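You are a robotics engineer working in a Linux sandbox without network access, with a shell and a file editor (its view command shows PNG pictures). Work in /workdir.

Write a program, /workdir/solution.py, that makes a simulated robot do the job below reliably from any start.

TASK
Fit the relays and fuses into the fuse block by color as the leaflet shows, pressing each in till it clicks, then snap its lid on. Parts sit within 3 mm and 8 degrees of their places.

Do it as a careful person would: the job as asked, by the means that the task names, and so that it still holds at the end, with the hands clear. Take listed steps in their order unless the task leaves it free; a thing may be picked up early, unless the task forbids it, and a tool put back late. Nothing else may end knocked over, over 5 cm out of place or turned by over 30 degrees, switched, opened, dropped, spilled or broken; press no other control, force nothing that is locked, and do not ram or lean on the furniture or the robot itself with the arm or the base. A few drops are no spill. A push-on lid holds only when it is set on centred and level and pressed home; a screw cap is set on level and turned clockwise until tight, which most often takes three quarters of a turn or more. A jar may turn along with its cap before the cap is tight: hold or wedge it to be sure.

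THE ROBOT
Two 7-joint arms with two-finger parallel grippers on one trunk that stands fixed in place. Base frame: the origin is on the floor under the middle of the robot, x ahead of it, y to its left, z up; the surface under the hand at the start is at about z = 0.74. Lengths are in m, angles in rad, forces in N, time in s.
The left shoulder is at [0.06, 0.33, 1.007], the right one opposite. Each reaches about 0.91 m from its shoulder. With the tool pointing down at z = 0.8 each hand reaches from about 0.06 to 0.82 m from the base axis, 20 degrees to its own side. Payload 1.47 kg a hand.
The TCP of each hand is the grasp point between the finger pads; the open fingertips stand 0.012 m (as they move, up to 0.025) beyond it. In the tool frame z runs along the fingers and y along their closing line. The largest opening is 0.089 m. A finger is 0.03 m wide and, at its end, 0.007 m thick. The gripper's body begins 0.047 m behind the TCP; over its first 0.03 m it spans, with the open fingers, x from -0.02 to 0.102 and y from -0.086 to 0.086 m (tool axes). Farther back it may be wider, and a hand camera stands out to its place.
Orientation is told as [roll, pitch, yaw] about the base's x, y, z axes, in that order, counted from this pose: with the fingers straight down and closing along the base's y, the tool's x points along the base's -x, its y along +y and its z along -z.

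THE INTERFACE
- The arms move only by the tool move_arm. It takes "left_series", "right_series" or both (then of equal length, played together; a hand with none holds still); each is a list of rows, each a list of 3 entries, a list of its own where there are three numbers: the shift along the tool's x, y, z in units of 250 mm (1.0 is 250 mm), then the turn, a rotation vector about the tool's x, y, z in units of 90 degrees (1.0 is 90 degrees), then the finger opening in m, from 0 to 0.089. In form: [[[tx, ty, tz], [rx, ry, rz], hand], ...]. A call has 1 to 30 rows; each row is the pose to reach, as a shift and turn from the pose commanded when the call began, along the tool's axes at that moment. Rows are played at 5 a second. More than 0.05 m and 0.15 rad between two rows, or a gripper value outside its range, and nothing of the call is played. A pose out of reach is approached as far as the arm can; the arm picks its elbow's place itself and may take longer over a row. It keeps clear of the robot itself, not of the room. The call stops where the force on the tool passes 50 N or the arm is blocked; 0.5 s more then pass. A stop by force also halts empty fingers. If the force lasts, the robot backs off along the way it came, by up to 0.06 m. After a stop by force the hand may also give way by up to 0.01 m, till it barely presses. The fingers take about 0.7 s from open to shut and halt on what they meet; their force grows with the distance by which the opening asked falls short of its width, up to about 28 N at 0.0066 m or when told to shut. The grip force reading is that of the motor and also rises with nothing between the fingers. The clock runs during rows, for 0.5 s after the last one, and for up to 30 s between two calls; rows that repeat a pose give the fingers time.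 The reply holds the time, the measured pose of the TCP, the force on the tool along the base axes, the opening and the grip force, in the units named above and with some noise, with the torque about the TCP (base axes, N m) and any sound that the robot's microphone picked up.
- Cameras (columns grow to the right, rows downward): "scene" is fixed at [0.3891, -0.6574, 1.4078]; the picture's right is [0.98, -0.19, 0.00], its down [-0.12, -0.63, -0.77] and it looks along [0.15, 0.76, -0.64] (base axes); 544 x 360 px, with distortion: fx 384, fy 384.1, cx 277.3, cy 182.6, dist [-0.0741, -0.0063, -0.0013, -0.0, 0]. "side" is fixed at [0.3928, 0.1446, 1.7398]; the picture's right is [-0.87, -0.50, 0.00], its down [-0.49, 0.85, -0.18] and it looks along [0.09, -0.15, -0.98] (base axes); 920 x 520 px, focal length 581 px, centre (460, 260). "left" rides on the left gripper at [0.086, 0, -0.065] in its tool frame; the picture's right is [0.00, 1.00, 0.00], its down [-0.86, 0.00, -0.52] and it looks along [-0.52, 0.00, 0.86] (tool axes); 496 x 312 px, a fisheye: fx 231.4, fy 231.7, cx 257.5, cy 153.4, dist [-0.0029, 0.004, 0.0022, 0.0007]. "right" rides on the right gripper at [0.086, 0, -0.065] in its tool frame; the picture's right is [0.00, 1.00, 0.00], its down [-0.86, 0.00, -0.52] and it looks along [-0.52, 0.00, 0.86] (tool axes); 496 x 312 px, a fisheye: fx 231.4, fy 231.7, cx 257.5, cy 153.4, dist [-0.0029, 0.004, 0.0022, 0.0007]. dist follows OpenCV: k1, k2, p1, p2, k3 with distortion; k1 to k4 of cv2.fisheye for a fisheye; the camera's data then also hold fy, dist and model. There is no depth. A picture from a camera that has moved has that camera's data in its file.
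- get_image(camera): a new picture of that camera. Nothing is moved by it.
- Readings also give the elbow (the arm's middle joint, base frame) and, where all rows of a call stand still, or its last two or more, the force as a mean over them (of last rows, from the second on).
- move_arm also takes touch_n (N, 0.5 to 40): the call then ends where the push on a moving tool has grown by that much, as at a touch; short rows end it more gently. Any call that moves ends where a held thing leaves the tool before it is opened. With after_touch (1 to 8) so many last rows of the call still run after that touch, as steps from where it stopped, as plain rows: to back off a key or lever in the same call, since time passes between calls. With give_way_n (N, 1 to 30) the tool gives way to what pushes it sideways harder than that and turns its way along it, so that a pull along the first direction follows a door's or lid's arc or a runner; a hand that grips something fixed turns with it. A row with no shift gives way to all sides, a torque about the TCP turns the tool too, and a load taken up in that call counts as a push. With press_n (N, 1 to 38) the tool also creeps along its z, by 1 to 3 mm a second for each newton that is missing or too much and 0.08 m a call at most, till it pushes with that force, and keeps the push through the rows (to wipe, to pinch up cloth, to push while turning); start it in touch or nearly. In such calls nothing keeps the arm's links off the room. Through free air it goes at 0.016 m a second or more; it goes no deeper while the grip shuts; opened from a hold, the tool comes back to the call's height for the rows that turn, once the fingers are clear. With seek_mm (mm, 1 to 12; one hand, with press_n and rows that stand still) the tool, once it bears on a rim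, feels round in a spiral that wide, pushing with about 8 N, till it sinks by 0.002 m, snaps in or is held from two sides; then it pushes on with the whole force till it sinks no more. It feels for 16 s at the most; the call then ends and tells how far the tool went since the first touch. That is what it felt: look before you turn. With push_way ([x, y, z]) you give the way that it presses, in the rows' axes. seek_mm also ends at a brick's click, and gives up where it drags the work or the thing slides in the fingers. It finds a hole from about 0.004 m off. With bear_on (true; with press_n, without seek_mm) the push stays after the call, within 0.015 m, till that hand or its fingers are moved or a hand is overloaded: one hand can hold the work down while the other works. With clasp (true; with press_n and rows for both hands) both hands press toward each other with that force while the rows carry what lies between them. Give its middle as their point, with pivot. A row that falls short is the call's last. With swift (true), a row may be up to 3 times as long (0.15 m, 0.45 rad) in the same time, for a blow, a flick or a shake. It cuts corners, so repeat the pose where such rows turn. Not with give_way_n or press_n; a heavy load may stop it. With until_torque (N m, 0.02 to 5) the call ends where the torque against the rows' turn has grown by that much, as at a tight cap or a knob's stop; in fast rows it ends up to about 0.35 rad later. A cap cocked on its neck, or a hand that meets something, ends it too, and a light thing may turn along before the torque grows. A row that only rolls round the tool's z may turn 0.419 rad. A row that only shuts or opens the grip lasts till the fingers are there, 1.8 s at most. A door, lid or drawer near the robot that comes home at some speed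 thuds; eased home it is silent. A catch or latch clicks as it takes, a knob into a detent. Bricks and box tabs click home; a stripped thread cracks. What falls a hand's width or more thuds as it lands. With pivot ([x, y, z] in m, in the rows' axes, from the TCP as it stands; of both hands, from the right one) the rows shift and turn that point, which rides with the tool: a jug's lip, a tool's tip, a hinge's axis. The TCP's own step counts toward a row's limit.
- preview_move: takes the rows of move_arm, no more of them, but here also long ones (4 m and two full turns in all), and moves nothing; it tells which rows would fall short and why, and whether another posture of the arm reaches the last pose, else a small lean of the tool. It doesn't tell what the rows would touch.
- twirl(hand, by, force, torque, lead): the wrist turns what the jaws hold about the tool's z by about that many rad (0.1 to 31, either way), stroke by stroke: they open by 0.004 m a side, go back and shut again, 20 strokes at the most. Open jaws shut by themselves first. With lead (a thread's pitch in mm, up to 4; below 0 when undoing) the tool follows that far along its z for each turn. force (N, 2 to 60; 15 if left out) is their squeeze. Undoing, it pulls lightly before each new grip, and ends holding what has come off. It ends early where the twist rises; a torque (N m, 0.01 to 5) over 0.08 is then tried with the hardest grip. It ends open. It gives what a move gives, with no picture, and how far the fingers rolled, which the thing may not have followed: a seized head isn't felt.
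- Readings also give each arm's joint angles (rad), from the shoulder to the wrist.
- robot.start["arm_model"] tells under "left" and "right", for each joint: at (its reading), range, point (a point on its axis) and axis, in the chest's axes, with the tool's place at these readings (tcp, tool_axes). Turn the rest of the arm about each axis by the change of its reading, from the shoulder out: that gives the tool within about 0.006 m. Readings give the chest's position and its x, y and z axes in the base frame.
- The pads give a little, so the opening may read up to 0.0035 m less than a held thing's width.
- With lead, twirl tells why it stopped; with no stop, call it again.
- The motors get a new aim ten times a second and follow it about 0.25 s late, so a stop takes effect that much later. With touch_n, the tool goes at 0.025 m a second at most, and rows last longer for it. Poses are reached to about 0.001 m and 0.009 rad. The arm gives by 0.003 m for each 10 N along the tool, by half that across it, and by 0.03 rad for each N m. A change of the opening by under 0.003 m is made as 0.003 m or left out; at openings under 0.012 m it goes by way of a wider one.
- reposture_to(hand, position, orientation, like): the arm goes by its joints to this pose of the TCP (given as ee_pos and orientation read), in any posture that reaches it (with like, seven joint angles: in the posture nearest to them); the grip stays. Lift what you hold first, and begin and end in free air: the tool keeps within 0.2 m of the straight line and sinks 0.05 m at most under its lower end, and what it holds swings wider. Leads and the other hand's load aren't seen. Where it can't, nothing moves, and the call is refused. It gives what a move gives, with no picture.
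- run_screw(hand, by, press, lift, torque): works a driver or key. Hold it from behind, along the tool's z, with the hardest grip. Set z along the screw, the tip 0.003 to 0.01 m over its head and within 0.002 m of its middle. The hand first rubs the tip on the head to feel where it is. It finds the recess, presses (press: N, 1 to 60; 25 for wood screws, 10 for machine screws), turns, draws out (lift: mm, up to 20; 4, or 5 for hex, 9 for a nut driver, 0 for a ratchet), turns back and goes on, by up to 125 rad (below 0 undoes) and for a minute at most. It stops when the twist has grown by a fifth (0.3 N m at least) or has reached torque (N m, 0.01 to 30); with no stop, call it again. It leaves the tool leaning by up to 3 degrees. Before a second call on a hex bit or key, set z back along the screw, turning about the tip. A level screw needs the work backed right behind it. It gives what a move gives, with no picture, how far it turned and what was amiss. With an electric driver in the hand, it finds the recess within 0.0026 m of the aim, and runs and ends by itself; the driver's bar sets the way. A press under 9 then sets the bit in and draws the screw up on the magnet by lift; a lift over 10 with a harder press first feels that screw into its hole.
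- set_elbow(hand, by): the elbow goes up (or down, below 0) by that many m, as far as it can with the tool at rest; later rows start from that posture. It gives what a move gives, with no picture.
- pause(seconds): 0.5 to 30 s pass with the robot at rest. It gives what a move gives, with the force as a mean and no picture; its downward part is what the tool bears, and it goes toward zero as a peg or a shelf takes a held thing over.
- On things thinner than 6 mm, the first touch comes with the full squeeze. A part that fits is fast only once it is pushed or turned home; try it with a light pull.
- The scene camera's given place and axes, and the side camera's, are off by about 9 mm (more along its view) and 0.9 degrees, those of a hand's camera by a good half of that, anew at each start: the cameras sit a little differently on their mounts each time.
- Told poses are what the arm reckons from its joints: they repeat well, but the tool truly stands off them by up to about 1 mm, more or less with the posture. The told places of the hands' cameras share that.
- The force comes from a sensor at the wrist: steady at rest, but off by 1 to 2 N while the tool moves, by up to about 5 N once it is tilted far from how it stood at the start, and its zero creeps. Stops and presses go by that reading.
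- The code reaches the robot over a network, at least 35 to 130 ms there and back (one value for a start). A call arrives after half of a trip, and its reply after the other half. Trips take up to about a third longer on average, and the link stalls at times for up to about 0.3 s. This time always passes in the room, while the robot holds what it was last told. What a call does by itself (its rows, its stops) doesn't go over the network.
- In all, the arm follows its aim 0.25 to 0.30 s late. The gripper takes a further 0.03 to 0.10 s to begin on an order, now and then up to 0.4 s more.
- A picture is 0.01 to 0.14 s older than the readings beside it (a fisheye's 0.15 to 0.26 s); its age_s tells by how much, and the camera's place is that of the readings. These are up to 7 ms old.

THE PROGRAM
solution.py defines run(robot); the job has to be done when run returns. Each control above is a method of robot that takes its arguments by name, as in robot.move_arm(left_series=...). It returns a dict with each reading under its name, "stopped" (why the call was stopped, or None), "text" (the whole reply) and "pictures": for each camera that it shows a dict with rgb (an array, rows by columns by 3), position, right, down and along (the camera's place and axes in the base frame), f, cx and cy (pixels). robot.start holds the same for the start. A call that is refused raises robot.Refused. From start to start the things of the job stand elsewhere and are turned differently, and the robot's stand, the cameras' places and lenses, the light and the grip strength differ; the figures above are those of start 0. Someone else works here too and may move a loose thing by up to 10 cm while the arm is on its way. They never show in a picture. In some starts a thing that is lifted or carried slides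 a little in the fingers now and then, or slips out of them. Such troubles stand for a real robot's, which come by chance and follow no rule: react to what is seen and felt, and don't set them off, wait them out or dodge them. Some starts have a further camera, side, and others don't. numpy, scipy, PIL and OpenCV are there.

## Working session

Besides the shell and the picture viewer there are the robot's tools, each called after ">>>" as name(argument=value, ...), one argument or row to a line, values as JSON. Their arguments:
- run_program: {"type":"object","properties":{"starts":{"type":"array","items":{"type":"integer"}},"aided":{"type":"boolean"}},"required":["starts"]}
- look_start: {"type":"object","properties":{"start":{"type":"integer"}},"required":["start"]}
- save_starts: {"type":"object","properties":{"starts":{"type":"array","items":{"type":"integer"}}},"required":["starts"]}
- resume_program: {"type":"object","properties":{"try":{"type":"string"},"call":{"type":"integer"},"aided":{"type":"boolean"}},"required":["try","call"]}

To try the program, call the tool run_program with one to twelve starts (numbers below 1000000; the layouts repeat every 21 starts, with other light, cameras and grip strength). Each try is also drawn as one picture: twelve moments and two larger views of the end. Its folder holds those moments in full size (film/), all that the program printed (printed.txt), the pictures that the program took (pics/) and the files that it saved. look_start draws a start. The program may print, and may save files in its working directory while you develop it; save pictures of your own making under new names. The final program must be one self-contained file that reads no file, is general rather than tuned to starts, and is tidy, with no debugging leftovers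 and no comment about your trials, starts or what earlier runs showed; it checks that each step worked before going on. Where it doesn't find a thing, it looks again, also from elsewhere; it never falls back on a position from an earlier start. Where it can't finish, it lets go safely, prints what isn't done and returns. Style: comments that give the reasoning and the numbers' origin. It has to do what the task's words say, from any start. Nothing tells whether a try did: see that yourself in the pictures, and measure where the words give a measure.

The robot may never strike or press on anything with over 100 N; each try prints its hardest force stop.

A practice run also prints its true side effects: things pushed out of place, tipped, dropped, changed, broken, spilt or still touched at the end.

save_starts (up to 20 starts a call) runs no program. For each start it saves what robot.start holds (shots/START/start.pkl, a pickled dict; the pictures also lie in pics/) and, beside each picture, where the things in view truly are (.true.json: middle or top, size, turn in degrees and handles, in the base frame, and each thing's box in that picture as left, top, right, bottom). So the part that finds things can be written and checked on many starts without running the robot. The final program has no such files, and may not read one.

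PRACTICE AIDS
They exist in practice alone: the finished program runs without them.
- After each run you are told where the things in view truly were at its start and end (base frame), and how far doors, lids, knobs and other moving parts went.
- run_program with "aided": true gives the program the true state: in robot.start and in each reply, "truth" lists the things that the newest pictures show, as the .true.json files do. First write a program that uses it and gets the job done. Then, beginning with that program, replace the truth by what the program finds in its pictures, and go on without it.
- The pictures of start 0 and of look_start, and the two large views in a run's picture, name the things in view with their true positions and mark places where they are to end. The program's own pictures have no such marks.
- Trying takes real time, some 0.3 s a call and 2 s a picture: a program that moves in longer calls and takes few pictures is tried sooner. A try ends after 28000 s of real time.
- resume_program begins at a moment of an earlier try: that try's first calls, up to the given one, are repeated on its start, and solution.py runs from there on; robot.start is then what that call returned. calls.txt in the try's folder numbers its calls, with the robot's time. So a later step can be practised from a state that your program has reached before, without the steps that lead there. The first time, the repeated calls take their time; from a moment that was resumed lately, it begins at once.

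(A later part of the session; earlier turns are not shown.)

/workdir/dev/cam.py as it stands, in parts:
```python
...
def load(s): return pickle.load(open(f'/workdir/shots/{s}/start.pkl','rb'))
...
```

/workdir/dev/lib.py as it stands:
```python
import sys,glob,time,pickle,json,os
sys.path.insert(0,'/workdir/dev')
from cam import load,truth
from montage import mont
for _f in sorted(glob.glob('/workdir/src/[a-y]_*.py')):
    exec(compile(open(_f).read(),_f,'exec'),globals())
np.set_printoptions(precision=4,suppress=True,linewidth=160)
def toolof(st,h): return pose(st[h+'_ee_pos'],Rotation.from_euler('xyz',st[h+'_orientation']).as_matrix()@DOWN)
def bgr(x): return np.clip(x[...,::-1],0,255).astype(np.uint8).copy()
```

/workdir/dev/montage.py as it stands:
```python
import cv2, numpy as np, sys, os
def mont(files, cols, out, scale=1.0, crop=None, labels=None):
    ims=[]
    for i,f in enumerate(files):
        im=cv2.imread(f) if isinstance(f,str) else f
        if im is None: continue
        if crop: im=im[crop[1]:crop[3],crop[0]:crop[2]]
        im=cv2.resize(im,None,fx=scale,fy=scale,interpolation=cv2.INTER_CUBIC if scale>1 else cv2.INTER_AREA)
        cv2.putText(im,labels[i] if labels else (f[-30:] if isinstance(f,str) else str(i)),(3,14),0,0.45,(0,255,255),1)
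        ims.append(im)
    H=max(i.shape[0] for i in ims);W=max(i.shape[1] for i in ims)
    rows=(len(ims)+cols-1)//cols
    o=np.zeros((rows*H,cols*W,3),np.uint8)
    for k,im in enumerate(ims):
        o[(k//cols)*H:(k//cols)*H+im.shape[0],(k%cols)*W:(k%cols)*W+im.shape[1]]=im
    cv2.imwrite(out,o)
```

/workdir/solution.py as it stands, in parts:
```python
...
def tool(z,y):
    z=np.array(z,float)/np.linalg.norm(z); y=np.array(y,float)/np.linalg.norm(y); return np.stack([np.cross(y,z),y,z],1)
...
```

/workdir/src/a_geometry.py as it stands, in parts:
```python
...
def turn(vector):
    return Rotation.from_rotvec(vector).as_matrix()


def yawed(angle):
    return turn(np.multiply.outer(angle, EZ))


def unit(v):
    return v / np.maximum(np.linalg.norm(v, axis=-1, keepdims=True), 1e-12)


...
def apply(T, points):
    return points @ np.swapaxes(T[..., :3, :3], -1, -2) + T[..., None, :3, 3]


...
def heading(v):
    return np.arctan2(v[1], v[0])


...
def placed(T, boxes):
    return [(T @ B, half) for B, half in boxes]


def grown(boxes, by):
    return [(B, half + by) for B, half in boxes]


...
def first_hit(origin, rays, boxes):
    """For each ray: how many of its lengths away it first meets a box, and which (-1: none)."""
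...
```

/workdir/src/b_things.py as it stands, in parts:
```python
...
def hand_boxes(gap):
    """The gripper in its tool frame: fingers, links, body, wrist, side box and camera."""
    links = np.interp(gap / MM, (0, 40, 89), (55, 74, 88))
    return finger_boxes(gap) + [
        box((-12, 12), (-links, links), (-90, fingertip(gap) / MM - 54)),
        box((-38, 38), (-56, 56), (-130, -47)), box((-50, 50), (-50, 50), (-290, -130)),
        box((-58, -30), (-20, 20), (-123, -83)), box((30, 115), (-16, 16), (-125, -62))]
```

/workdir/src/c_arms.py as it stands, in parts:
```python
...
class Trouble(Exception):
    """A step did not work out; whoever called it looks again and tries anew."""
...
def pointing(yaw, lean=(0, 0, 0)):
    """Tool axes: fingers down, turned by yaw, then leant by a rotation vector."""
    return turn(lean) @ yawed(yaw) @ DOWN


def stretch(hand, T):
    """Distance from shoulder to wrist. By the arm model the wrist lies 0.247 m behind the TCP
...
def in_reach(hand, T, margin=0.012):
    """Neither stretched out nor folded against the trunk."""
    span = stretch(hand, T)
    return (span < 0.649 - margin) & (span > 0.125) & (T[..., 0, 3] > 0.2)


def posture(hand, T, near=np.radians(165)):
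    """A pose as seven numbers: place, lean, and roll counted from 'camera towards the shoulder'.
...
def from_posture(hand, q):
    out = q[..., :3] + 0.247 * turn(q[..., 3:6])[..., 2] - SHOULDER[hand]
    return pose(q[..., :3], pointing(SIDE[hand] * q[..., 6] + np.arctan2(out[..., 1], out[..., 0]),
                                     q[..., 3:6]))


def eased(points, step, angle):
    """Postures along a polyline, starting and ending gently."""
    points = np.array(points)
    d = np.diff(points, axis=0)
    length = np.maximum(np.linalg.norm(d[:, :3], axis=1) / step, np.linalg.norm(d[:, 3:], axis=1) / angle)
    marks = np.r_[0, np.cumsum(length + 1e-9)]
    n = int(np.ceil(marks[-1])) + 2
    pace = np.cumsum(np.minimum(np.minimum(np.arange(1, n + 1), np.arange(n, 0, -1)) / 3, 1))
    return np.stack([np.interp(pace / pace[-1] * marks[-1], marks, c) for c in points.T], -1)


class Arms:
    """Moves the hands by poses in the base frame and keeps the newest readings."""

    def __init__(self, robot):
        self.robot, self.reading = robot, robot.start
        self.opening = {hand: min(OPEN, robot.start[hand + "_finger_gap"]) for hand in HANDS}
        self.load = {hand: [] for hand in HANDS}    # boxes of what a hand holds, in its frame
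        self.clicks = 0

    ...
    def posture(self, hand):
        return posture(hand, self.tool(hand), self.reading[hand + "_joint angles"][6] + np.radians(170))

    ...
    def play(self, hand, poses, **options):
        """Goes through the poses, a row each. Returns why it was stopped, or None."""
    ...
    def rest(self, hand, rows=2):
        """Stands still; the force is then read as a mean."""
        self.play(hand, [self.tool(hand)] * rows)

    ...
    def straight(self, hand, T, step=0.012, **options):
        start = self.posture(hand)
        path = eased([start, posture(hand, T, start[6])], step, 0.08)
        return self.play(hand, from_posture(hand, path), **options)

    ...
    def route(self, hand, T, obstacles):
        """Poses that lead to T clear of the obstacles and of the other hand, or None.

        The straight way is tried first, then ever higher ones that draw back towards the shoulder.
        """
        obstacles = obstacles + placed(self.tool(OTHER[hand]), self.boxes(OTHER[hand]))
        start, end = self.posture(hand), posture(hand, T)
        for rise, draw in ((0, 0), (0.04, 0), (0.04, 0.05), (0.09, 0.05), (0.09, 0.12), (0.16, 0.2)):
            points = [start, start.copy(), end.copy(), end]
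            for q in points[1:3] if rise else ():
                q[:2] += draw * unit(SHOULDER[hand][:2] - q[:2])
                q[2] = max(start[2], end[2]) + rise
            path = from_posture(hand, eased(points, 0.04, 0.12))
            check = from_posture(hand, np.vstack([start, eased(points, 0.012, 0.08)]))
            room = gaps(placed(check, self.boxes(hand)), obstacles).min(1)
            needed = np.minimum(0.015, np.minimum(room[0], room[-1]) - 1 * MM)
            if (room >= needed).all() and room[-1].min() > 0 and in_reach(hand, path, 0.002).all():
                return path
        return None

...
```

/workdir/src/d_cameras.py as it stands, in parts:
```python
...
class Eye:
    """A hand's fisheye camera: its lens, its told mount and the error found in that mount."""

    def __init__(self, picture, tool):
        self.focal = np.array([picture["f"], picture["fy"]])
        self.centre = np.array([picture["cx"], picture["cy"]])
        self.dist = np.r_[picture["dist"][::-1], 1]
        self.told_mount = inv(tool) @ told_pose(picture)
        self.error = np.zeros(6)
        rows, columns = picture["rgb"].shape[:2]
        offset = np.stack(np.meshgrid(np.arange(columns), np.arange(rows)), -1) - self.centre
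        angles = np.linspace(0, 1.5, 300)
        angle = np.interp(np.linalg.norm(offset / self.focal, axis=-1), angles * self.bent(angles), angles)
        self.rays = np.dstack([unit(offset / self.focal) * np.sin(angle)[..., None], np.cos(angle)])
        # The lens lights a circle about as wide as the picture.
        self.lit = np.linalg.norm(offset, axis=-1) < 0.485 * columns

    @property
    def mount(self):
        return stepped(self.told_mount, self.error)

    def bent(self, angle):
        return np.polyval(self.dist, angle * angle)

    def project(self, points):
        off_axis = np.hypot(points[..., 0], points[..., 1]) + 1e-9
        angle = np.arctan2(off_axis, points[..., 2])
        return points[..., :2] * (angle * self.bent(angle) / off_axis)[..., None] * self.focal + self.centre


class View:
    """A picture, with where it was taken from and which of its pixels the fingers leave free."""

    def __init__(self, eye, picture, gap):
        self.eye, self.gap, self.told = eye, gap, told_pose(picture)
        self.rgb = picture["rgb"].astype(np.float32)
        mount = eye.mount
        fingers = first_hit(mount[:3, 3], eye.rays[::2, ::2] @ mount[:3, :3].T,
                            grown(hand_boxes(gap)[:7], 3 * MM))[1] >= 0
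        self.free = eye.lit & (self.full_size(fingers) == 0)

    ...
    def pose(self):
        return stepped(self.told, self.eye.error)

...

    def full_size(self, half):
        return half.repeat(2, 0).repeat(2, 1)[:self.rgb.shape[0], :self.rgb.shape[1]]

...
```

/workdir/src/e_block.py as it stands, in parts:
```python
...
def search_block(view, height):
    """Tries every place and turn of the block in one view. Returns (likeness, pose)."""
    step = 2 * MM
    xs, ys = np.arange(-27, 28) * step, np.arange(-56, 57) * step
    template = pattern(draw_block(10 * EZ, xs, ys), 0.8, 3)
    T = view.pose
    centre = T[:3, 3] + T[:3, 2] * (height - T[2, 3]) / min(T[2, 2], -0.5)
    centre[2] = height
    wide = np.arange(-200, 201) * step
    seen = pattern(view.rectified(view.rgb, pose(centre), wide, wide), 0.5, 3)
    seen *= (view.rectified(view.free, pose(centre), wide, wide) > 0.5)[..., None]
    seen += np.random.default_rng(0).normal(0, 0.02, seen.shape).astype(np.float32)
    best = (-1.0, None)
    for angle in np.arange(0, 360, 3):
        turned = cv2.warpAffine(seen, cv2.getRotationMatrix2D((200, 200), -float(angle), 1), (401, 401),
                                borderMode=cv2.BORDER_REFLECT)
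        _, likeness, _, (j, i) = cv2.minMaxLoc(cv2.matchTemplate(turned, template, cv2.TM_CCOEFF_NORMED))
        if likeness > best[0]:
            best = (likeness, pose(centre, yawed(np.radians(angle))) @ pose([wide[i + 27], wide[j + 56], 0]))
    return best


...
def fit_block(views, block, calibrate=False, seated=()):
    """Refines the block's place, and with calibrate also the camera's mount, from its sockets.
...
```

View /workdir/view/a.png

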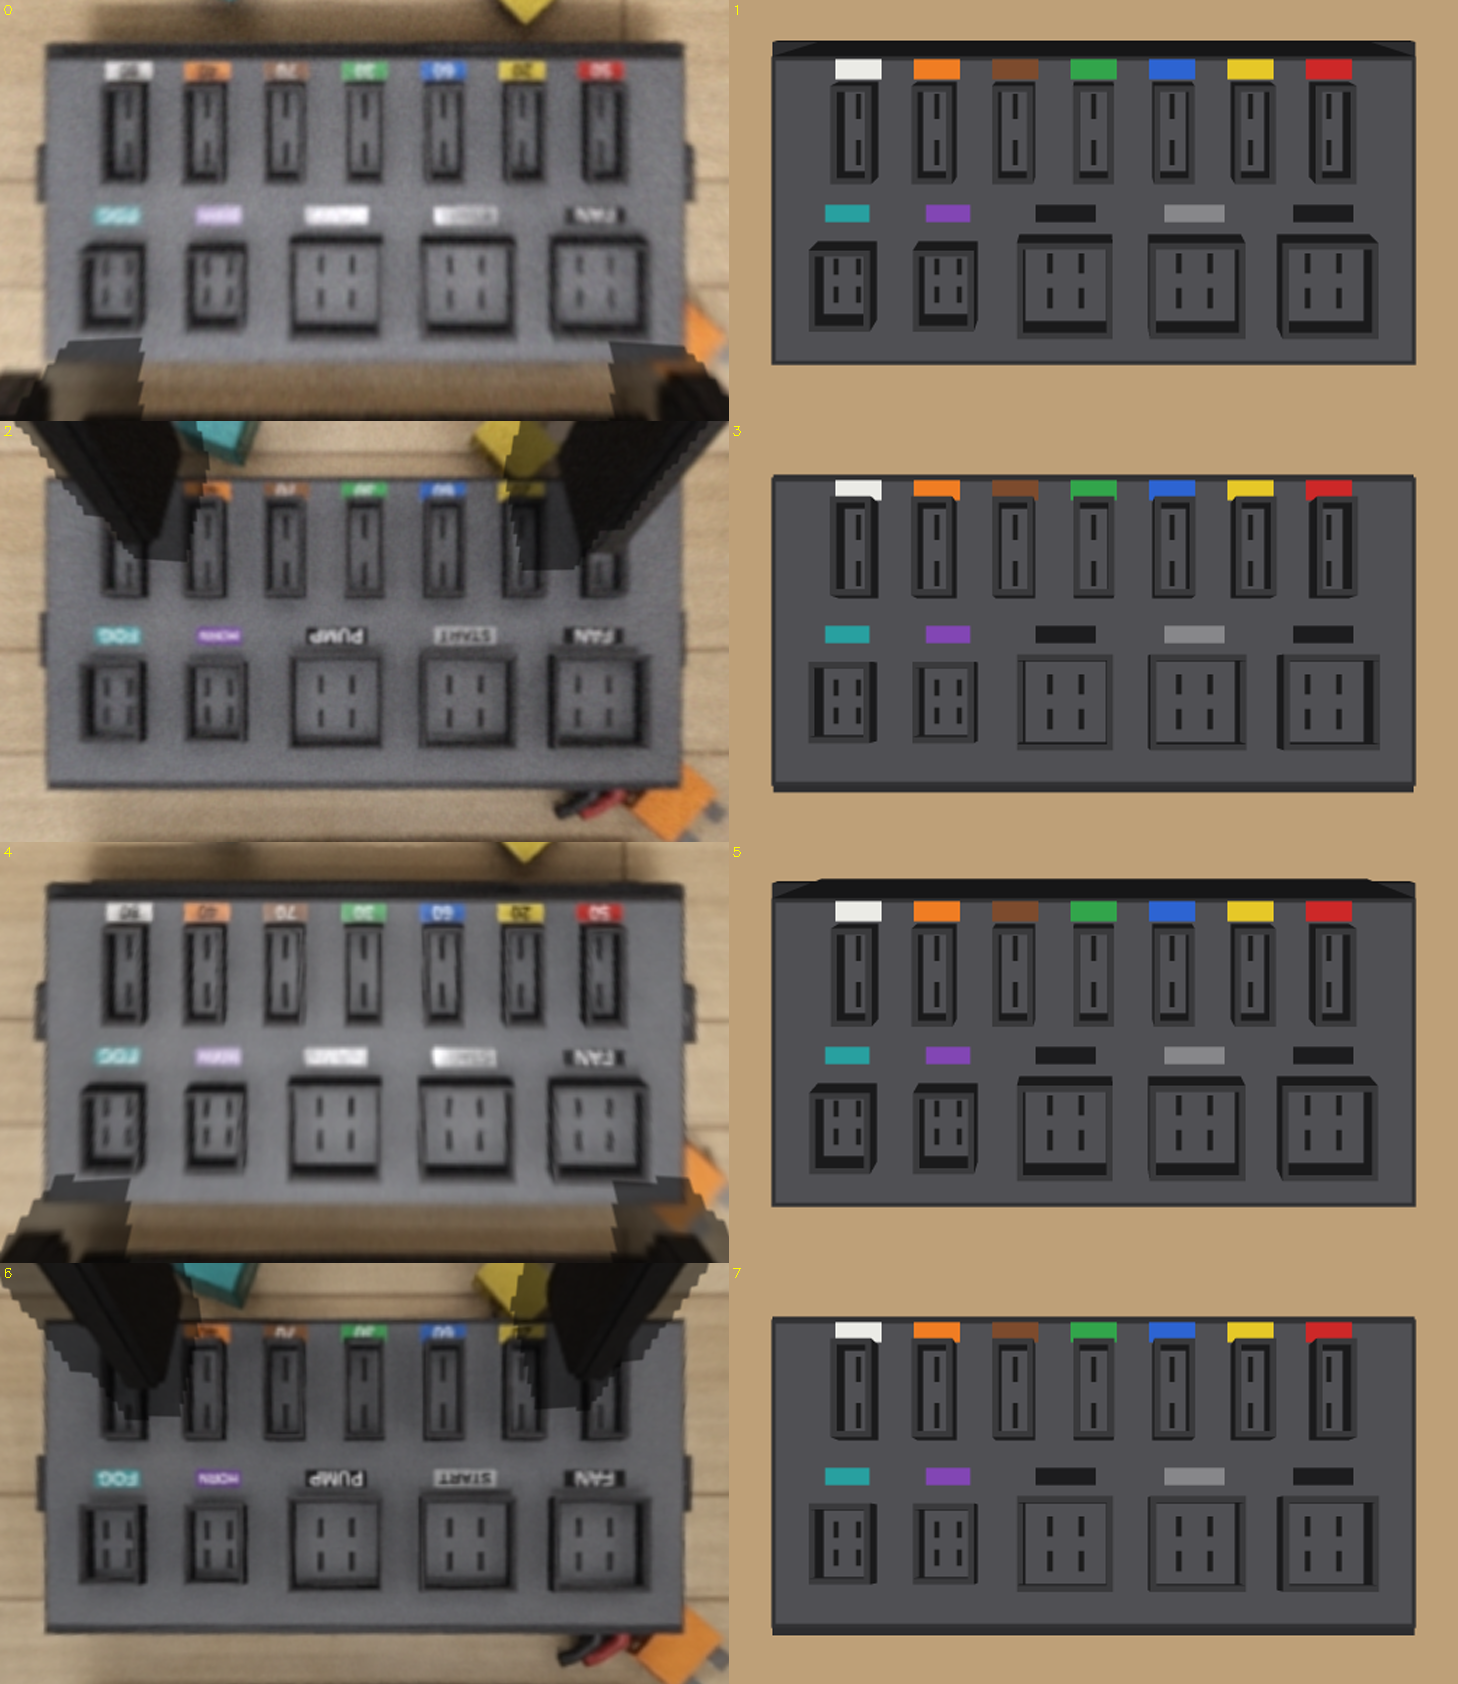

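```bash
cd /workdir; python - <<'E'
p='/workdir/src/d_cameras.py'; s=open(p).read()
a=s.index('        mount = eye.mount\n'); b=s.index('    @property\n    def pose(self)')
s=s[:a]+'\n'+s[b:]
s=s.replace('''    def full_size(self, half):''','''    def free(self):
        """The pixels that the lens lights and the fingers don't hide."""
        mount = self.eye.mount
        fingers = first_hit(mount[:3, 3], self.eye.rays[::2, ::2] @ mount[:3, :3].T,
                            grown(hand_boxes(self.gap)[:7], 2 * MM))[1] >= 0
        return self.eye.lit & ~self.full_size(fingers)

    def full_size(self, half):''').replace('A picture, with where it was taken from and which of its pixels the fingers leave free.','A picture, with where it was taken from.')
open(p,'w').write(s)
p='/workdir/src/e_block.py'; s=open(p).read()
s=s.replace('view.free,','view.free(),')
open(p,'w').write(s)
E
cat > dev/t1.py <<'E'
from lib import *
for s in range(int(sys.argv[1]),40,2):
    st=load(s); out=[]
    for h in HANDS:
        eye=Eye(st['pictures'][h],toolof(st,h)); v=View(eye,st['pictures'][h],0.089)
        sc,B=search_block(v,0.77); b,n,r=fit_block([v],B)
        out.append('%.2f (%.3f %.3f %4.0f) n%2d r%.2f'%(sc,*B[:2,3],np.degrees(heading(B[:,0])),n,r))
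    print(s,*out,sep=' | ')
E
export OMP_NUM_THREADS=1; python dev/t1.py 0 > /tmp/a & python dev/t1.py 1 > /tmp/b; wait; sort -n /tmp/a /tmp/b
```

```text
0 | 0.29 (0.538 0.017    0) n12 r0.19 | 0.41 (0.543 0.033    0) n12 r0.19
1 | 0.31 (0.537 0.034    0) n12 r0.14 | 0.36 (0.535 0.027    0) n12 r0.18
2 | 0.37 (0.531 -0.020    0) n12 r0.13 | 0.42 (0.539 -0.015    0) n12 r0.24
3 | 0.34 (0.541 -0.072    0) n12 r0.13 | 0.41 (0.541 -0.069    0) n12 r0.16
4 | 0.15 (0.781 0.257   87) n 1 rinf | 0.46 (0.537 0.040    0) n12 r0.31
5 | 0.30 (0.549 -0.081    0) n10 r0.31 | 0.47 (0.539 -0.075    0) n11 r0.13
6 | 0.38 (0.540 -0.023    0) n12 r0.13 | 0.43 (0.538 -0.024    0) n12 r0.14
7 | 0.31 (0.592 -0.112    0) n10 r0.14 | 0.37 (0.582 -0.121    0) n12 r0.16
8 | 0.23 (0.490 -0.104  180) n 1 rinf | 0.40 (0.589 -0.125    0) n12 r0.07
9 | 0.33 (0.547 -0.030    0) n12 r0.24 | 0.39 (0.532 -0.025    0) n12 r0.20
10 | 0.38 (0.533 0.089    0) n12 r0.11 | 0.41 (0.533 0.088    0) n12 r0.17
11 | 0.38 (0.586 -0.011    0) n12 r0.13 | 0.37 (0.592 -0.028    0) n11 r0.12
12 | 0.15 (0.847 0.392  -60) n 1 rinf | 0.35 (0.584 -0.064    0) n12 r0.22
13 | 0.34 (0.591 0.027    0) n10 r0.12 | 0.18 (0.668 -0.750  -57) n 1 rinf
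14 | 0.29 (0.595 0.076    0) n10 r0.10 | 0.41 (0.589 0.080    0) n12 r0.12
15 | 0.35 (0.594 -0.128    0) n12 r0.18 | 0.36 (0.596 -0.122    0) n12 r0.11
16 | 0.34 (0.590 0.086    0) n11 r0.14 | 0.36 (0.577 0.077    0) n12 r0.17
17 | 0.34 (0.544 -0.027    0) n12 r0.13 | 0.44 (0.535 -0.016    0) n12 r0.10
18 | 0.32 (0.543 0.082    0) n12 r0.08 | 0.36 (0.542 0.079    0) n12 r0.14
19 | 0.39 (0.592 0.032    0) n12 r0.20 | 0.37 (0.584 0.030    0) n12 r0.19
20 | 0.41 (0.539 -0.023    0) n12 r0.08 | 0.37 (0.534 -0.026    0) n11 r0.12
21 | 0.41 (0.531 0.027    0) n11 r0.08 | 0.40 (0.540 0.024    0) n12 r0.10
22 | 0.39 (0.537 0.035    0) n12 r0.09 | 0.45 (0.540 0.030    0) n12 r0.11
23 | 0.24 (0.541 -0.031    0) n12 r0.16 | 0.38 (0.542 -0.026    0) n12 r0.11
24 | 0.35 (0.546 -0.071    0) n12 r0.17 | 0.41 (0.546 -0.074    0) n12 r0.11
25 | 0.22 (0.441 0.056  180) n 0 rinf | 0.36 (0.532 0.021    0) n12 r0.17
26 | 0.30 (0.537 -0.066    0) n12 r0.14 | 0.35 (0.538 -0.077    0) n12 r0.19
27 | 0.38 (0.546 -0.029    0) n12 r0.28 | 0.45 (0.539 -0.016    0) n12 r0.10
28 | 0.23 (0.486 -0.096  180) n 1 rinf | 0.38 (0.596 -0.122    0) n12 r0.14
29 | 0.36 (0.598 -0.129    0) n12 r0.16 | 0.39 (0.583 -0.117    0) n12 r0.15
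30 | 0.38 (0.531 -0.022    0) n12 r0.10 | 0.32 (0.543 -0.016    0) n12 r0.33
31 | 0.14 (0.542 0.194    0) n 5 r0.31 | 0.40 (0.547 0.074    0) n12 r0.14
32 | 0.36 (0.592 -0.018    0) n 8 r0.17 | 0.35 (0.590 -0.027    0) n10 r0.15
33 | 0.32 (0.582 -0.065    0) n 8 r0.15 | 0.39 (0.586 -0.074    0) n12 r0.26
34 | 0.33 (0.594 0.026    0) n10 r0.12 | 0.35 (0.591 0.022    0) n10 r0.17
35 | 0.38 (0.588 0.075    0) n12 r0.14 | 0.38 (0.587 0.089    0) n 9 r0.08
36 | 0.29 (0.594 -0.126    0) n 9 r0.18 | 0.39 (0.584 -0.115    0) n12 r0.14
37 | 0.36 (0.583 0.069    0) n12 r0.24 | 0.34 (0.593 0.067    0) n10 r0.14
38 | 0.35 (0.546 -0.019    0) n12 r0.12 | 0.40 (0.546 -0.022    0) n12 r0.08
39 | 0.40 (0.554 0.082    0) n12 r0.15 | 0.37 (0.541 0.071    0) n12 r0.06
```

```bash
cd /workdir; cat > src/h_scene.py <<'E'


# ---------------------------------------------------------------- looking around

TABLE_Z = 0.74      # from the task; the block's measured height replaces it


class Scene:
    """What is known of the table, and the moves that serve to look at it."""

    def __init__(self, robot):
        self.robot, self.arms = robot, Arms(robot)
        self.eyes = {h: Eye(robot.start["pictures"][h], self.arms.tool(h)) for h in HANDS}
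        self.block, self.views = None, []

    @property
    def table(self):
        return TABLE_Z if self.block is None else self.block[2, 3] - BLOCK_HEIGHT

    def obstacles(self):
        slab = placed(pose(self.table * EZ), [box((0, 1500), (-1000, 1000), (-50, 55))])
        if self.block is None:
            return slab
        card = pose([0.24, 0, -BLOCK_HEIGHT], turn(0.49 * EY))
        return slab + placed(self.block @ card, [box((0, 100), (-800, 400), (0, 300))])

    def picture(self, hand):
        """Fisheye pictures are up to 0.26 s old, so the hand first stands still for a moment."""
        self.arms.rest(hand, 1)
        taken = self.robot.get_image(camera=hand)["pictures"][hand]
        return View(self.eyes[hand], taken, self.arms.gap(hand))

    def go(self, hand, T):
        self.arms.go(hand, T, self.obstacles())

    def park(self, hand):
        """High, and out at its own side, where the other arm never needs to be."""
        self.go(hand, pose([0.3, 0.42 * SIDE[hand], 1.02], pointing(SIDE[hand] * 2.6)))

    def aimed(self, hand, target, R, distance, ahead, aside=0.0):
        """The tool's pose with axes R that has the target so far from the camera, at the angles
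        ahead (towards the fingers) and aside from the tool's axis."""
        ray = unit(np.array([-np.tan(ahead), np.tan(aside), 1.0]))
        return pose(target - R @ (self.eyes[hand].mount[:3, 3] + distance * ray), R)

    def outwards(self, hand, point):
        """The rotation axis that swings the fingers away from the shoulder, which adds reach."""
        return unit(np.cross(point - SHOULDER[hand], EZ))

    def tour(self, hand, stops):
        """A picture at each stop (target, yaw, lean, distance, ahead), leaning out where needed."""
        views = []
        for target, yaw, lean, distance, ahead in stops:
            for extra in np.arange(0, 0.7, 0.1):
                R = pointing(SIDE[hand] * yaw, lean + extra * self.outwards(hand, target))
                T = self.aimed(hand, target, R, distance, ahead)
                if in_reach(hand, T) and self.arms.route(hand, T, grown(self.obstacles(), 0.01)) is not None:
                    self.go(hand, T)
                    views.append(self.picture(hand))
                    break
        return views

    def find_block(self):
        """Searches the first pictures, then views from elsewhere, till 8 of 12 sockets agree."""
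        def pictures():
            for hand in HANDS:
                yield View(self.eyes[hand], self.robot.start["pictures"][hand], self.arms.gap(hand))
            for hand in HANDS:
                self.park(OTHER[hand])
                for x, y in ((0.55, 0.0), (0.55, 0.25), (0.4, 0.1), (0.7, 0.1), (0.55, 0.45)):
                    target = np.array([x, y * SIDE[hand], TABLE_Z])
                    yield from self.tour(hand, [(target, 0.3, np.zeros(3), 0.38, 0.4)])

        for view in pictures():
            block, count, misfit = fit_block([view], search_block(view, TABLE_Z + BLOCK_HEIGHT)[1])
            if count >= 8 and misfit < 1:
                self.block = block
                return
        raise Trouble("the fuse block is nowhere to be seen")

    def calibrate(self, hand):
        """The told mount is off by up to a centimetre. Views of the block from all round tell
        its error across the tool, leaning ones its error along it."""
        def spot(y):
            return apply(self.block, y * EY[None])[0]

        level, lean = np.zeros(3), 0.35
        stops = [(spot(0.05), 0.3, level, 0.19, 0.3), (spot(-0.04), 0.3, lean * EY, 0.19, 0.45),
                 (spot(0.02), 1.6, level, 0.19, 0.3), (spot(0), 2.4, -lean * SIDE[hand] * EX, 0.2, 0.4),
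                 (spot(-0.06), 3.1, level, 0.18, 0.3), (spot(0.06), 3.1, level, 0.18, 0.3),
                 (spot(0), 3.1, -lean * EY, 0.19, 0.45), (spot(-0.02), 4.6, level, 0.19, 0.3)]
        views = self.tour(hand, stops)
        block, count, misfit = fit_block(views, self.block, calibrate=True)
        if count < 30 or misfit > 1:
            raise Trouble(f"the {hand} camera could not be calibrated")
        self.block = block
        self.views += views

    def overlook(self, hand):
        """The hand's half of the table from outside and from inside, so that neither glare nor a
        tall thing hides a part in all pictures."""
        stops = [(np.array([self.block[0, 3] + x, self.block[1, 3] + y * SIDE[hand], self.table]),
                  yaw, np.zeros(3), 0.27, 0.35)
                 for x, y, yaw in ((0.16, 0.22, 4.6), (-0.12, 0.22, 4.6), (-0.17, 0.02, 3.1),
                                   (-0.12, 0.22, 1.6), (0.16, 0.22, 1.6), (0.09, 0.03, 1.6))]
        self.views += self.tour(hand, stops)

    def vantage(self, hand, target, earlier, blockers):
        """Goes to a near viewpoint on the target that differs from the earlier views."""
        now, options = self.arms.posture(hand), []
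        for yaw, lean, distance, ahead, aside in itertools.product(
                np.arange(0, 2 * np.pi, np.pi / 8), (0, 0.2, 0.4), (0.155, 0.2), (0.25, 0.5), (-0.4, 0, 0.4)):
            R = pointing(yaw, lean * self.outwards(hand, target))
            options.append(self.aimed(hand, target, R, distance, ahead, aside))
        options = np.array(options)
        options = options[in_reach(hand, options)]
        sight = (options @ self.eyes[hand].mount)[:, :3, 3] - target
        q = posture(hand, options)
        cost = (0.25 * np.abs(q[:, 6] - now[6]) + np.linalg.norm(q[:, 3:6], axis=1)
                + 10 * np.linalg.norm(sight, axis=1) + 2 * (1 - unit(sight)[:, 2]))
        for view in earlier:
            angle = np.arccos(np.clip(unit(sight) @ unit(view.pose[:3, 3] - target), -1, 1))
            cost += 4 * np.maximum(0.65 - angle, 0)
        for offset in 0.015 * np.array([EX, -EX, EY, -EY]):
            cost += 0.7 * (first_hit(target + offset, sight - offset, blockers)[0] < 1)
        for k in np.argsort(cost)[:80]:
            if self.arms.route(hand, options[k], grown(self.obstacles(), 0.008)) is not None:
                self.go(hand, options[k])
                return True
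        return False
E
cat > dev/logwrap.py <<'E'


import pickle as _pickle, time as _time
class _Logged:
    """Development only: records every call for replay."""
    def __init__(s, robot):
        s._r, s.start, s.Refused, s.log = robot, robot.start, robot.Refused, []
        s.log.append(('start', {}, s._pack(robot.start)))
    def _pack(s, r):
        r = dict(r)
        if 'pictures' in r:
            r['pictures'] = {c: dict(p, rgb=cv2.imencode('.png', p['rgb'])[1]) for c, p in r['pictures'].items()}
        return r
    def __getattr__(s, name):
        def call(**kw):
            try:
                r = getattr(s._r, name)(**kw)
            except s.Refused as e:
                s.log.append((name, kw, 'refused: %s' % e)); raise
            s.log.append((name, kw, s._pack(r)))
            return r
        return call
    def note(s, tag, **data):
        s.log.append(('note', dict(tag=tag, **data), None))
_plain_run = run
def run(robot):
    r = _Logged(robot)
    try:
        _plain_run(r)
    finally:
        _pickle.dump(r.log, open('log.pkl', 'wb'))
E
cat > dev/collect.py <<'E'


def run(robot):
    s = Scene(robot)
    s.find_block()
    for hand in HANDS:
        s.park(OTHER[hand])
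        robot.note('calibrate', hand=hand)
        s.calibrate(hand)
        print(hand, np.round(s.block[:3, 3], 4), round(np.degrees(heading(s.block[:, 0])), 2), np.round(s.eyes[hand].error * 1e3, 1), s.arms.reading['t'])
        robot.note('overlook', hand=hand, block=s.block, error=s.eyes[hand].error)
        s.overlook(hand)
    things = {}
    for name, kw, r in robot.log:
        for t in (r or {}).get('truth', []):
            things[t['name'], tuple(t['centre'])] = t
    lid = [t for t in things.values() if t['name'] == 'fuse block lid'][0]
    blockers = placed(s.block, BLOCK_BOXES[:1]) + placed(pose([*lid['centre'][:2], 0.74], yawed(np.radians(lid['yaw'] + 90))), LID_BOXES)
    rng = np.random.default_rng(1)
    for hand in HANDS[::-1]:
        s.park(OTHER[hand])
        for t in things.values():
            if t['name'].endswith(('fuse', 'relay')) and (t['centre'][1] > 0) == (hand == 'left'):
                robot.note('close', hand=hand, thing=t)
                target, views = np.array(t['centre']) + rng.normal(0, 0.003, 3), []
                for _ in range(2):
                    if s.vantage(hand, target, views, blockers):
                        views.append(s.picture(hand))
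                    else:
                        print('no vantage', t['name'])
    print('done', s.arms.reading['t'])
E
cat > dev/build.sh <<'E'
#!/bin/bash
# build.sh [extra files]: the layers, then the extras, then the recorder
cd /workdir; cat src/[a-z]_*.py "$@" dev/logwrap.py > solution.py; python -c "import ast;ast.parse(open('solution.py').read())"
E
chmod +x dev/build.sh; dev/build.sh dev/collect.py
```

```text
(no output)
```

>>> run_program(
  starts=[7,14],
  aided=true,
)

```text
start 7: the program crashed; ended at 2 s after 1 calls; force stops 0; side effects: none; picture: runs/011_start7/film.png
truly, at the start (base frame, m): red fuse middle [0.622, 0.16, 0.744], turned -136.0 degrees; yellow fuse middle [0.464, -0.01, 0.744], turned 148.0 degrees; blue fuse middle [0.744, 0.025, 0.744], turned -30.0 degrees; green fuse middle [0.594, 0.046, 0.744], turned 17.0 degrees; brown fuse middle [0.503, 0.124, 0.744], turned -13.0 degrees; orange fuse middle [0.677, 0.017, 0.744], turned -166.0 degrees; white fuse middle [0.768, 0.148, 0.744], turned 171.0 degrees; black relay middle [0.596, -0.411, 0.754], turned -170.0 degrees; grey relay middle [0.585, -0.325, 0.764], turned 0.0 degrees; black relay middle [0.476, -0.256, 0.754], turned 62.0 degrees; purple relay middle [0.747, -0.408, 0.748], turned 23.0 degrees; teal relay middle [0.54, -0.252, 0.748], turned 132.0 degrees; fuse block lid middle [0.727, -0.161, 0.767], turned -93.0 degrees
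truly, at the end (base frame, m): red fuse middle [0.622, 0.16, 0.744], turned -136.0 degrees; yellow fuse middle [0.464, -0.01, 0.744], turned 148.0 degrees; blue fuse middle [0.744, 0.025, 0.744], turned -30.0 degrees; green fuse middle [0.594, 0.046, 0.744], turned 17.0 degrees; brown fuse middle [0.503, 0.124, 0.744], turned -13.0 degrees; orange fuse middle [0.677, 0.017, 0.744], turned -166.0 degrees; white fuse middle [0.768, 0.148, 0.744], turned 171.0 degrees; black relay middle [0.596, -0.411, 0.754], turned -170.0 degrees; grey relay middle [0.585, -0.325, 0.764], turned 0.0 degrees; black relay middle [0.476, -0.256, 0.754], turned 62.0 degrees; purple relay middle [0.747, -0.408, 0.748], turned 23.0 degrees; teal relay middle [0.54, -0.252, 0.748], turned 132.0 degrees; fuse block lid middle [0.727, -0.161, 0.767], turned -93.0 degrees
Traceback (most recent call last):
  File "solution.py", line 776, in run
    _plain_run(r)
    ~~~~~~~~~~^^^
  File "solution.py", line 723, in run
    s.park(OTHER[hand])
    ~~~~~~^^^^^^^^^^^^^
  File "solution.py", line 624, in park
    self.go(hand, pose([0.3, 0.42 * SIDE[hand], 1.02], pointing(SIDE[hand] * 2.6)))
    ~~~~~~~^^^^^^^^^^^^^^^^^^^^^^^^^^^^^^^^^^^^^^^^^^^^^^^^^^^^^^^^^^^^^^^^^^^^^^^^
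  File "solution.py", line 620, in go
    self.arms.go(hand, T, self.obstacles())
    ~~~~~~~~~~~~^^^^^^^^^^^^^^^^^^^^^^^^^^^
  File "solution.py", line 362, in go
    stopped = self.play(hand, path)
  File "solution.py", line 308, in play
    self.reading = self.robot.move_arm(**{hand + "_series": rows}, **options)
                   ~~~~~~~~~~~~~~~~~~~^^^^^^^^^^^^^^^^^^^^^^^^^^^^^^^^^^^^^^^
  File "solution.py", line 764, in call
    r = getattr(s._r, name)(**kw)
Refused: row 5 steps farther than a row can; nothing moved

start 14: the program crashed; ended at 2 s after 1 calls; force stops 0; side effects: none; picture: runs/011_start14/film.png
truly, at the start (base frame, m): red fuse middle [0.724, 0.354, 0.744], turned 93.0 degrees; yellow fuse middle [0.481, 0.223, 0.744], turned -88.0 degrees; blue fuse middle [0.79, 0.322, 0.744], turned -66.0 degrees; green fuse middle [0.589, 0.222, 0.749], turned 112.0 degrees; brown fuse middle [0.421, 0.282, 0.744], turned 54.0 degrees; orange fuse middle [0.582, 0.344, 0.744], turned -112.0 degrees; white fuse middle [0.729, 0.241, 0.744], turned 139.0 degrees; black relay middle [0.701, -0.125, 0.764], turned 0.0 degrees; grey relay middle [0.577, -0.08, 0.754], turned -120.0 degrees; black relay middle [0.459, -0.087, 0.754], turned 172.0 degrees; purple relay middle [0.758, -0.08, 0.748], turned 124.0 degrees; teal relay middle [0.65, -0.058, 0.748], turned 55.0 degrees; fuse block lid middle [0.747, 0.082, 0.767], turned -88.0 degrees; spacer sleeve middle [0.553, -0.34, 0.751], turned -90.0 degrees; carbon drag washer middle [0.63, -0.343, 0.761], turned -90.0 degrees; main gear middle [0.553, -0.415, 0.744], turned -90.0 degrees
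truly, at the end (base frame, m): red fuse middle [0.724, 0.354, 0.744], turned 93.0 degrees; yellow fuse middle [0.481, 0.223, 0.744], turned -88.0 degrees; blue fuse middle [0.79, 0.322, 0.744], turned -66.0 degrees; green fuse middle [0.589, 0.222, 0.749], turned 112.0 degrees; brown fuse middle [0.421, 0.282, 0.744], turned 54.0 degrees; orange fuse middle [0.582, 0.344, 0.744], turned -112.0 degrees; white fuse middle [0.729, 0.241, 0.744], turned 139.0 degrees; black relay middle [0.701, -0.125, 0.764], turned 0.0 degrees; grey relay middle [0.577, -0.08, 0.754], turned -120.0 degrees; black relay middle [0.459, -0.087, 0.754], turned 172.0 degrees; purple relay middle [0.758, -0.08, 0.748], turned 124.0 degrees; teal relay middle [0.65, -0.058, 0.748], turned 55.0 degrees; fuse block lid middle [0.747, 0.082, 0.767], turned -88.0 degrees; spacer sleeve middle [0.553, -0.34, 0.751], turned -90.0 degrees; carbon drag washer middle [0.63, -0.343, 0.761], turned -90.0 degrees; main gear middle [0.553, -0.415, 0.744], turned -90.0 degrees
Traceback (most recent call last):
  File "solution.py", line 776, in run
    _plain_run(r)
    ~~~~~~~~~~^^^
  File "solution.py", line 723, in run
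    s.park(OTHER[hand])
    ~~~~~~^^^^^^^^^^^^^
  File "solution.py", line 624, in park
    self.go(hand, pose([0.3, 0.42 * SIDE[hand], 1.02], pointing(SIDE[hand] * 2.6)))
    ~~~~~~~^^^^^^^^^^^^^^^^^^^^^^^^^^^^^^^^^^^^^^^^^^^^^^^^^^^^^^^^^^^^^^^^^^^^^^^^
  File "solution.py", line 620, in go
    self.arms.go(hand, T, self.obstacles())
    ~~~~~~~~~~~~^^^^^^^^^^^^^^^^^^^^^^^^^^^
  File "solution.py", line 362, in go
    stopped = self.play(hand, path)
  File "solution.py", line 308, in play
    self.reading = self.robot.move_arm(**{hand + "_series": rows}, **options)
                   ~~~~~~~~~~~~~~~~~~~^^^^^^^^^^^^^^^^^^^^^^^^^^^^^^^^^^^^^^^
  File "solution.py", line 764, in call
    r = getattr(s._r, name)(**kw)
Refused: row 4 steps farther than a row can; nothing moved
```

```bash
ls /workdir/runs
```

```text
003_start0
004_start0
005_start0
006_start0
007_start0
008_start0
009_start0
010_start0
011_start14
011_start7
```

```bash
cd /workdir; python - <<'E'
p='/workdir/src/c_arms.py'; s=open(p).read()
a=s.index('def eased('); b=s.index('class Arms')
s=s[:a]+'''def eased(hand, postures, step, angle):
    """Poses along a line of postures, at most step and angle apart, starting and ending gently."""
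    dense = np.vstack([np.linspace(a, b, 20) for a, b in zip(postures, postures[1:])])
    T = from_posture(hand, dense)
    between = inv(T[:-1]) @ T[1:]
    marks = np.r_[0, np.cumsum(1e-9 + np.maximum(np.linalg.norm(between[:, :3, 3], axis=1) / step,
                                                 Rotation.from_matrix(between[:, :3, :3]).magnitude() / angle))]
    n = int(np.ceil(marks[-1])) + 2
    pace = np.cumsum(np.minimum(np.minimum(np.arange(1, n + 1), np.arange(n, 0, -1)) / 3, 1))
    return from_posture(hand, np.stack([np.interp(pace / pace[-1] * marks[-1], marks, q) for q in dense.T], -1))


'''+s[b:]
s=s.replace('''        path = eased([start, posture(hand, T, start[6])], step, 0.08)
        return self.play(hand, from_posture(hand, path), **options)''','''        return self.play(hand, eased(hand, [start, posture(hand, T, start[6])], step, 0.08), **options)''')
s=s.replace('''from_posture(hand, eased(points, 0.04, 0.12))''','eased(hand, points, 0.04, 0.13)')
s=s.replace('''from_posture(hand, np.vstack([start, eased(points, 0.012, 0.08)]))''','np.array([self.tool(hand), *eased(hand, points, 0.012, 0.08)])')
open(p,'w').write(s)
E
dev/build.sh dev/collect.py
```

```text
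(no output)
```

>>> run_program(
  starts=[7],
  aided=true,
)

```text
start 7: the program crashed; ended at 173 s after 135 calls; force stops 0; side effects: none; picture: runs/012_start7/film.png
truly, at the start (base frame, m): red fuse middle [0.622, 0.16, 0.744], turned -136.0 degrees; yellow fuse middle [0.464, -0.01, 0.744], turned 148.0 degrees; blue fuse middle [0.744, 0.025, 0.744], turned -30.0 degrees; green fuse middle [0.594, 0.046, 0.744], turned 17.0 degrees; brown fuse middle [0.503, 0.124, 0.744], turned -13.0 degrees; orange fuse middle [0.677, 0.017, 0.744], turned -166.0 degrees; white fuse middle [0.768, 0.148, 0.744], turned 171.0 degrees; black relay middle [0.596, -0.411, 0.754], turned -170.0 degrees; grey relay middle [0.585, -0.325, 0.764], turned 0.0 degrees; black relay middle [0.476, -0.256, 0.754], turned 62.0 degrees; purple relay middle [0.747, -0.408, 0.748], turned 23.0 degrees; teal relay middle [0.54, -0.252, 0.748], turned 132.0 degrees; fuse block lid middle [0.727, -0.161, 0.767], turned -93.0 degrees
truly, at the end (base frame, m): red fuse middle [0.622, 0.16, 0.744], turned -136.0 degrees; yellow fuse middle [0.464, -0.01, 0.744], turned 148.0 degrees; blue fuse middle [0.744, 0.025, 0.744], turned -30.0 degrees; green fuse middle [0.594, 0.046, 0.744], turned 17.0 degrees; brown fuse middle [0.503, 0.124, 0.744], turned -13.0 degrees; orange fuse middle [0.677, 0.017, 0.744], turned -166.0 degrees; white fuse middle [0.768, 0.148, 0.744], turned 171.0 degrees; black relay middle [0.596, -0.411, 0.754], turned -170.0 degrees; grey relay middle [0.585, -0.325, 0.764], turned 0.0 degrees; black relay middle [0.476, -0.256, 0.754], turned 62.0 degrees; purple relay middle [0.747, -0.408, 0.748], turned 23.0 degrees; teal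 relay middle [0.54, -0.252, 0.748], turned 132.0 degrees; fuse block lid middle [0.727, -0.161, 0.767], turned -93.0 degrees; fuse block leaflet middle [0.926, -0.121, 0.873], turned -90.0 degrees; decoy battery middle [0.763, 0.371, 0.757], turned 0.0 degrees; spacer sleeve middle [0.553, -0.54, 0.751], turned -90.0 degrees
left [ 0.5903 -0.1197  0.7695] 0.01 [-2.5 -1.3 -1.5 -6.1 -9.   8.7] 33.5
right [ 0.5914 -0.1204  0.7703] -0.02 [ -0.6   2.1   4.4 -14.4   4.6  11.2] 88.9
Traceback (most recent call last):
  File "solution.py", line 776, in run
    _plain_run(r)
    ~~~~~~~~~~^^^
  File "solution.py", line 743, in run
    if s.vantage(hand, target, views, blockers):
       ~~~~~~~~~^^^^^^^^^^^^^^^^^^^^^^^^^^^^^^^
  File "solution.py", line 714, in vantage
    self.go(hand, options[k])
    ~~~~~~~^^^^^^^^^^^^^^^^^^
  File "solution.py", line 620, in go
    self.arms.go(hand, T, self.obstacles())
    ~~~~~~~~~~~~^^^^^^^^^^^^^^^^^^^^^^^^^^^
  File "solution.py", line 366, in go
    raise Trouble(f"the {hand} hand fell short")
<run_path>.Trouble: the left hand fell short
```

```bash
cd /workdir; cat >> dev/lib.py <<'E'
def getlog(run):
    d=sorted(glob.glob(f'/workdir/runs/{run}*'))[-1] if '/' not in run else run
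    L=pickle.load(open(d+'/log.pkl','rb'))
    for n,k,r in L:
        if isinstance(r,dict):
            for p in r.get('pictures',{}).values(): p['rgb']=cv2.imdecode(p['rgb'],1)
    return L
def tail(L,a,b=None):
    for i,(n,k,r) in list(enumerate(L))[a:b]:
        if n=='move_arm' and isinstance(r,dict):
            h='left' if 'left_series' in k else 'right'
            print(i,h[0],len(k[h+'_series']),{x:y for x,y in k.items() if 'series' not in x} or '',r['t'],r[h+'_ee_pos'],np.round(np.degrees(r[h+'_orientation'])).astype(int),'F',r[h+'_wrist_force'],'g',r[h+'_finger_gap'],'j',np.round(r[h+'_joint angles'],1),r['stopped'] or '',[l[:200] for l in r['text'].splitlines() if not l.startswith(('t:','left_','right_','chest','left joints','right joints'))] or '')
        else: print(i,n,str(k)[:100],r if isinstance(r,str) else '')
E
cat > dev/t1.py <<'E'
from lib import *
L=getlog('012'); tail(L,-5)
E
python dev/t1.py
```

```text
143 note {'tag': 'close', 'hand': 'left', 'thing': {'name': 'blue fuse', 'centre': [0.744, 0.025, 0.744], 'si 
144 l 8  170.9 [0.6947, 0.0456, 0.8326] [  0   0 157] F [-0.2, 0.0, 0.6] g 0.0888 j [ 3.1 -1.5 -1.5  0.9 -1.5  1.7  0.4]  
145 l 1  171.8 [0.6946, 0.0457, 0.8323] [  0   0 157] F [0.0, 0.1, 0.3] g 0.0888 j [ 3.1 -1.5 -1.5  0.9 -1.5  1.7  0.4]  
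146 get_image {'camera': 'left'} 
147 l 15  172.7 [0.6947, 0.0457, 0.8324] [  0   0 157] F [-0.1, 0.1, 0.5] g 0.0888 j [ 3.1 -1.5 -1.5  0.9 -1.5  1.7  0.4]  ['left hand out of reach, approached as far as the arm can: row 1 (row 1: joint 1 at its end (1 is at the shoulder); short by 0.003 m and 0.035 rad)']
```

```bash
cd /workdir; cat > dev/t1.py <<'E'
from lib import *
L=getlog('012')
for i,(n,k,r) in enumerate(L):
    if n=='move_arm' and 'left_series' in k and len(k['left_series'])>1:
        T=toolof(r,'left')
        print(i,r['left_ee_pos'],np.round(np.degrees(r['left_orientation'])).astype(int),np.round(r['left_joint angles'],2),r['left_elbow'],round(stretch('left',T),3),round(np.degrees(posture('left',T)[6]-r['left_joint angles'][6])))
E
python dev/t1.py
```

```text
4 [0.6195, -0.0543, 0.8833] [ 0  0 17] [ 0.81  0.87 -0.37  1.04  0.3   1.28 -2.37] [0.2512, 0.1589, 1.1581] 0.616 187
7 [0.6007, -0.124, 0.8702] [-14   7  16] [ 0.76  0.87 -0.23  1.1   0.47  1.12 -2.42] [0.2543, 0.1622, 1.1579] 0.608 191
10 [0.5903, -0.0648, 0.8841] [ 0  0 92] [ 0.99  0.82 -0.57  1.19  0.43  1.24 -1.1 ] [0.2191, 0.1409, 1.174] 0.598 192
13 [0.5863, -0.0681, 0.8781] [ 15  13 139] [ 1.    0.69 -0.58  1.5   0.8   1.   -0.62] [0.2029, 0.1609, 1.2058] 0.545 204
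16 [0.5536, -0.1665, 0.8711] [  4   5 178] [ 1.2   0.97 -0.76  1.09  0.65  1.2   0.47] [0.189, 0.098, 1.1411] 0.608 196
19 [0.5604, -0.0532, 0.8751] [  0   0 177] [ 1.21  0.81 -0.83  1.39  0.61  1.21  0.28] [0.1791, 0.1221, 1.1838] 0.567 199
22 [0.554, -0.1143, 0.8669] [ -1  20 178] [ 1.51  0.85 -0.95  1.58  0.57  0.79  0.44] [0.1171, 0.092, 1.177] 0.535 200
25 [0.5822, -0.1554, 0.8846] [  5  -3 -97] [ 1.16  1.1  -0.95  0.9   0.84  1.35  1.91] [0.21, 0.096, 1.1138] 0.625 197
29 [0.7354, 0.1105, 0.9275] [  6  -1 -97] [ 0.7   1.07 -0.99  0.83  0.85  1.45  1.49] [0.2951, 0.189, 1.123] 0.631 196
32 [0.4743, 0.1044, 0.9264] [  0   0 -96] [ 1.9   0.56 -1.57  2.08  0.63  1.14  1.49] [0.0599, 0.166, 1.2549] 0.427 207
35 [0.4257, -0.103, 0.9277] [  0   0 177] [ 1.66  0.56 -0.99  1.67  0.5   1.19  0.5 ] [0.088, 0.1461, 1.2391] 0.52 198
38 [0.4672, 0.0948, 0.928] [ 0  0 92] [ 1.51  0.08 -1.    2.11  0.08  0.99 -1.08] [0.1072, 0.2811, 1.2969] 0.428 184
41 [0.7289, 0.1009, 0.9273] [-5  2 92] [ 0.64  0.96 -0.7   0.88  0.57  1.35 -1.42] [0.2907, 0.1989, 1.1419] 0.628 192
44 [0.6463, -0.0744, 0.9257] [-10   7  91] [ 1.02  0.87 -0.74  1.11  0.61  1.15 -1.21] [0.2212, 0.1361, 1.1649] 0.606 195
47 [0.2995, 0.4194, 1.0195] [  0   0 149] [ 0.64 -1.06 -0.62  2.49 -0.54  1.61 -0.26] [-0.1111, 0.495, 1.1871] 0.316 144
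92 [0.2998, 0.4206, 1.0196] [  0   0 149] [ 0.65 -1.07 -0.63  2.49 -0.54  1.62 -0.26] [-0.109, 0.4971, 1.186] 0.317 143
137 [0.5993, 0.2041, 0.8307] [  0   0 113] [ 2.54 -0.7  -2.15  1.83 -0.7   1.   -0.49] [0.259, 0.4139, 1.2121] 0.482 154
140 [0.5681, 0.2149, 0.8179] [   0    0 -180] [ 2.62 -0.52 -2.33  2.   -0.5   0.83  0.56] [0.2311, 0.3849, 1.244] 0.449 160
144 [0.6947, 0.0456, 0.8326] [  0   0 157] [ 3.07 -1.46 -1.54  0.9  -1.51  1.66  0.43] [0.3539, 0.2988, 1.042] 0.622 157
147 [0.6947, 0.0457, 0.8324] [  0   0 157] [ 3.06 -1.46 -1.54  0.9  -1.51  1.66  0.43] [0.3541, 0.3, 1.0411] 0.622 157
```

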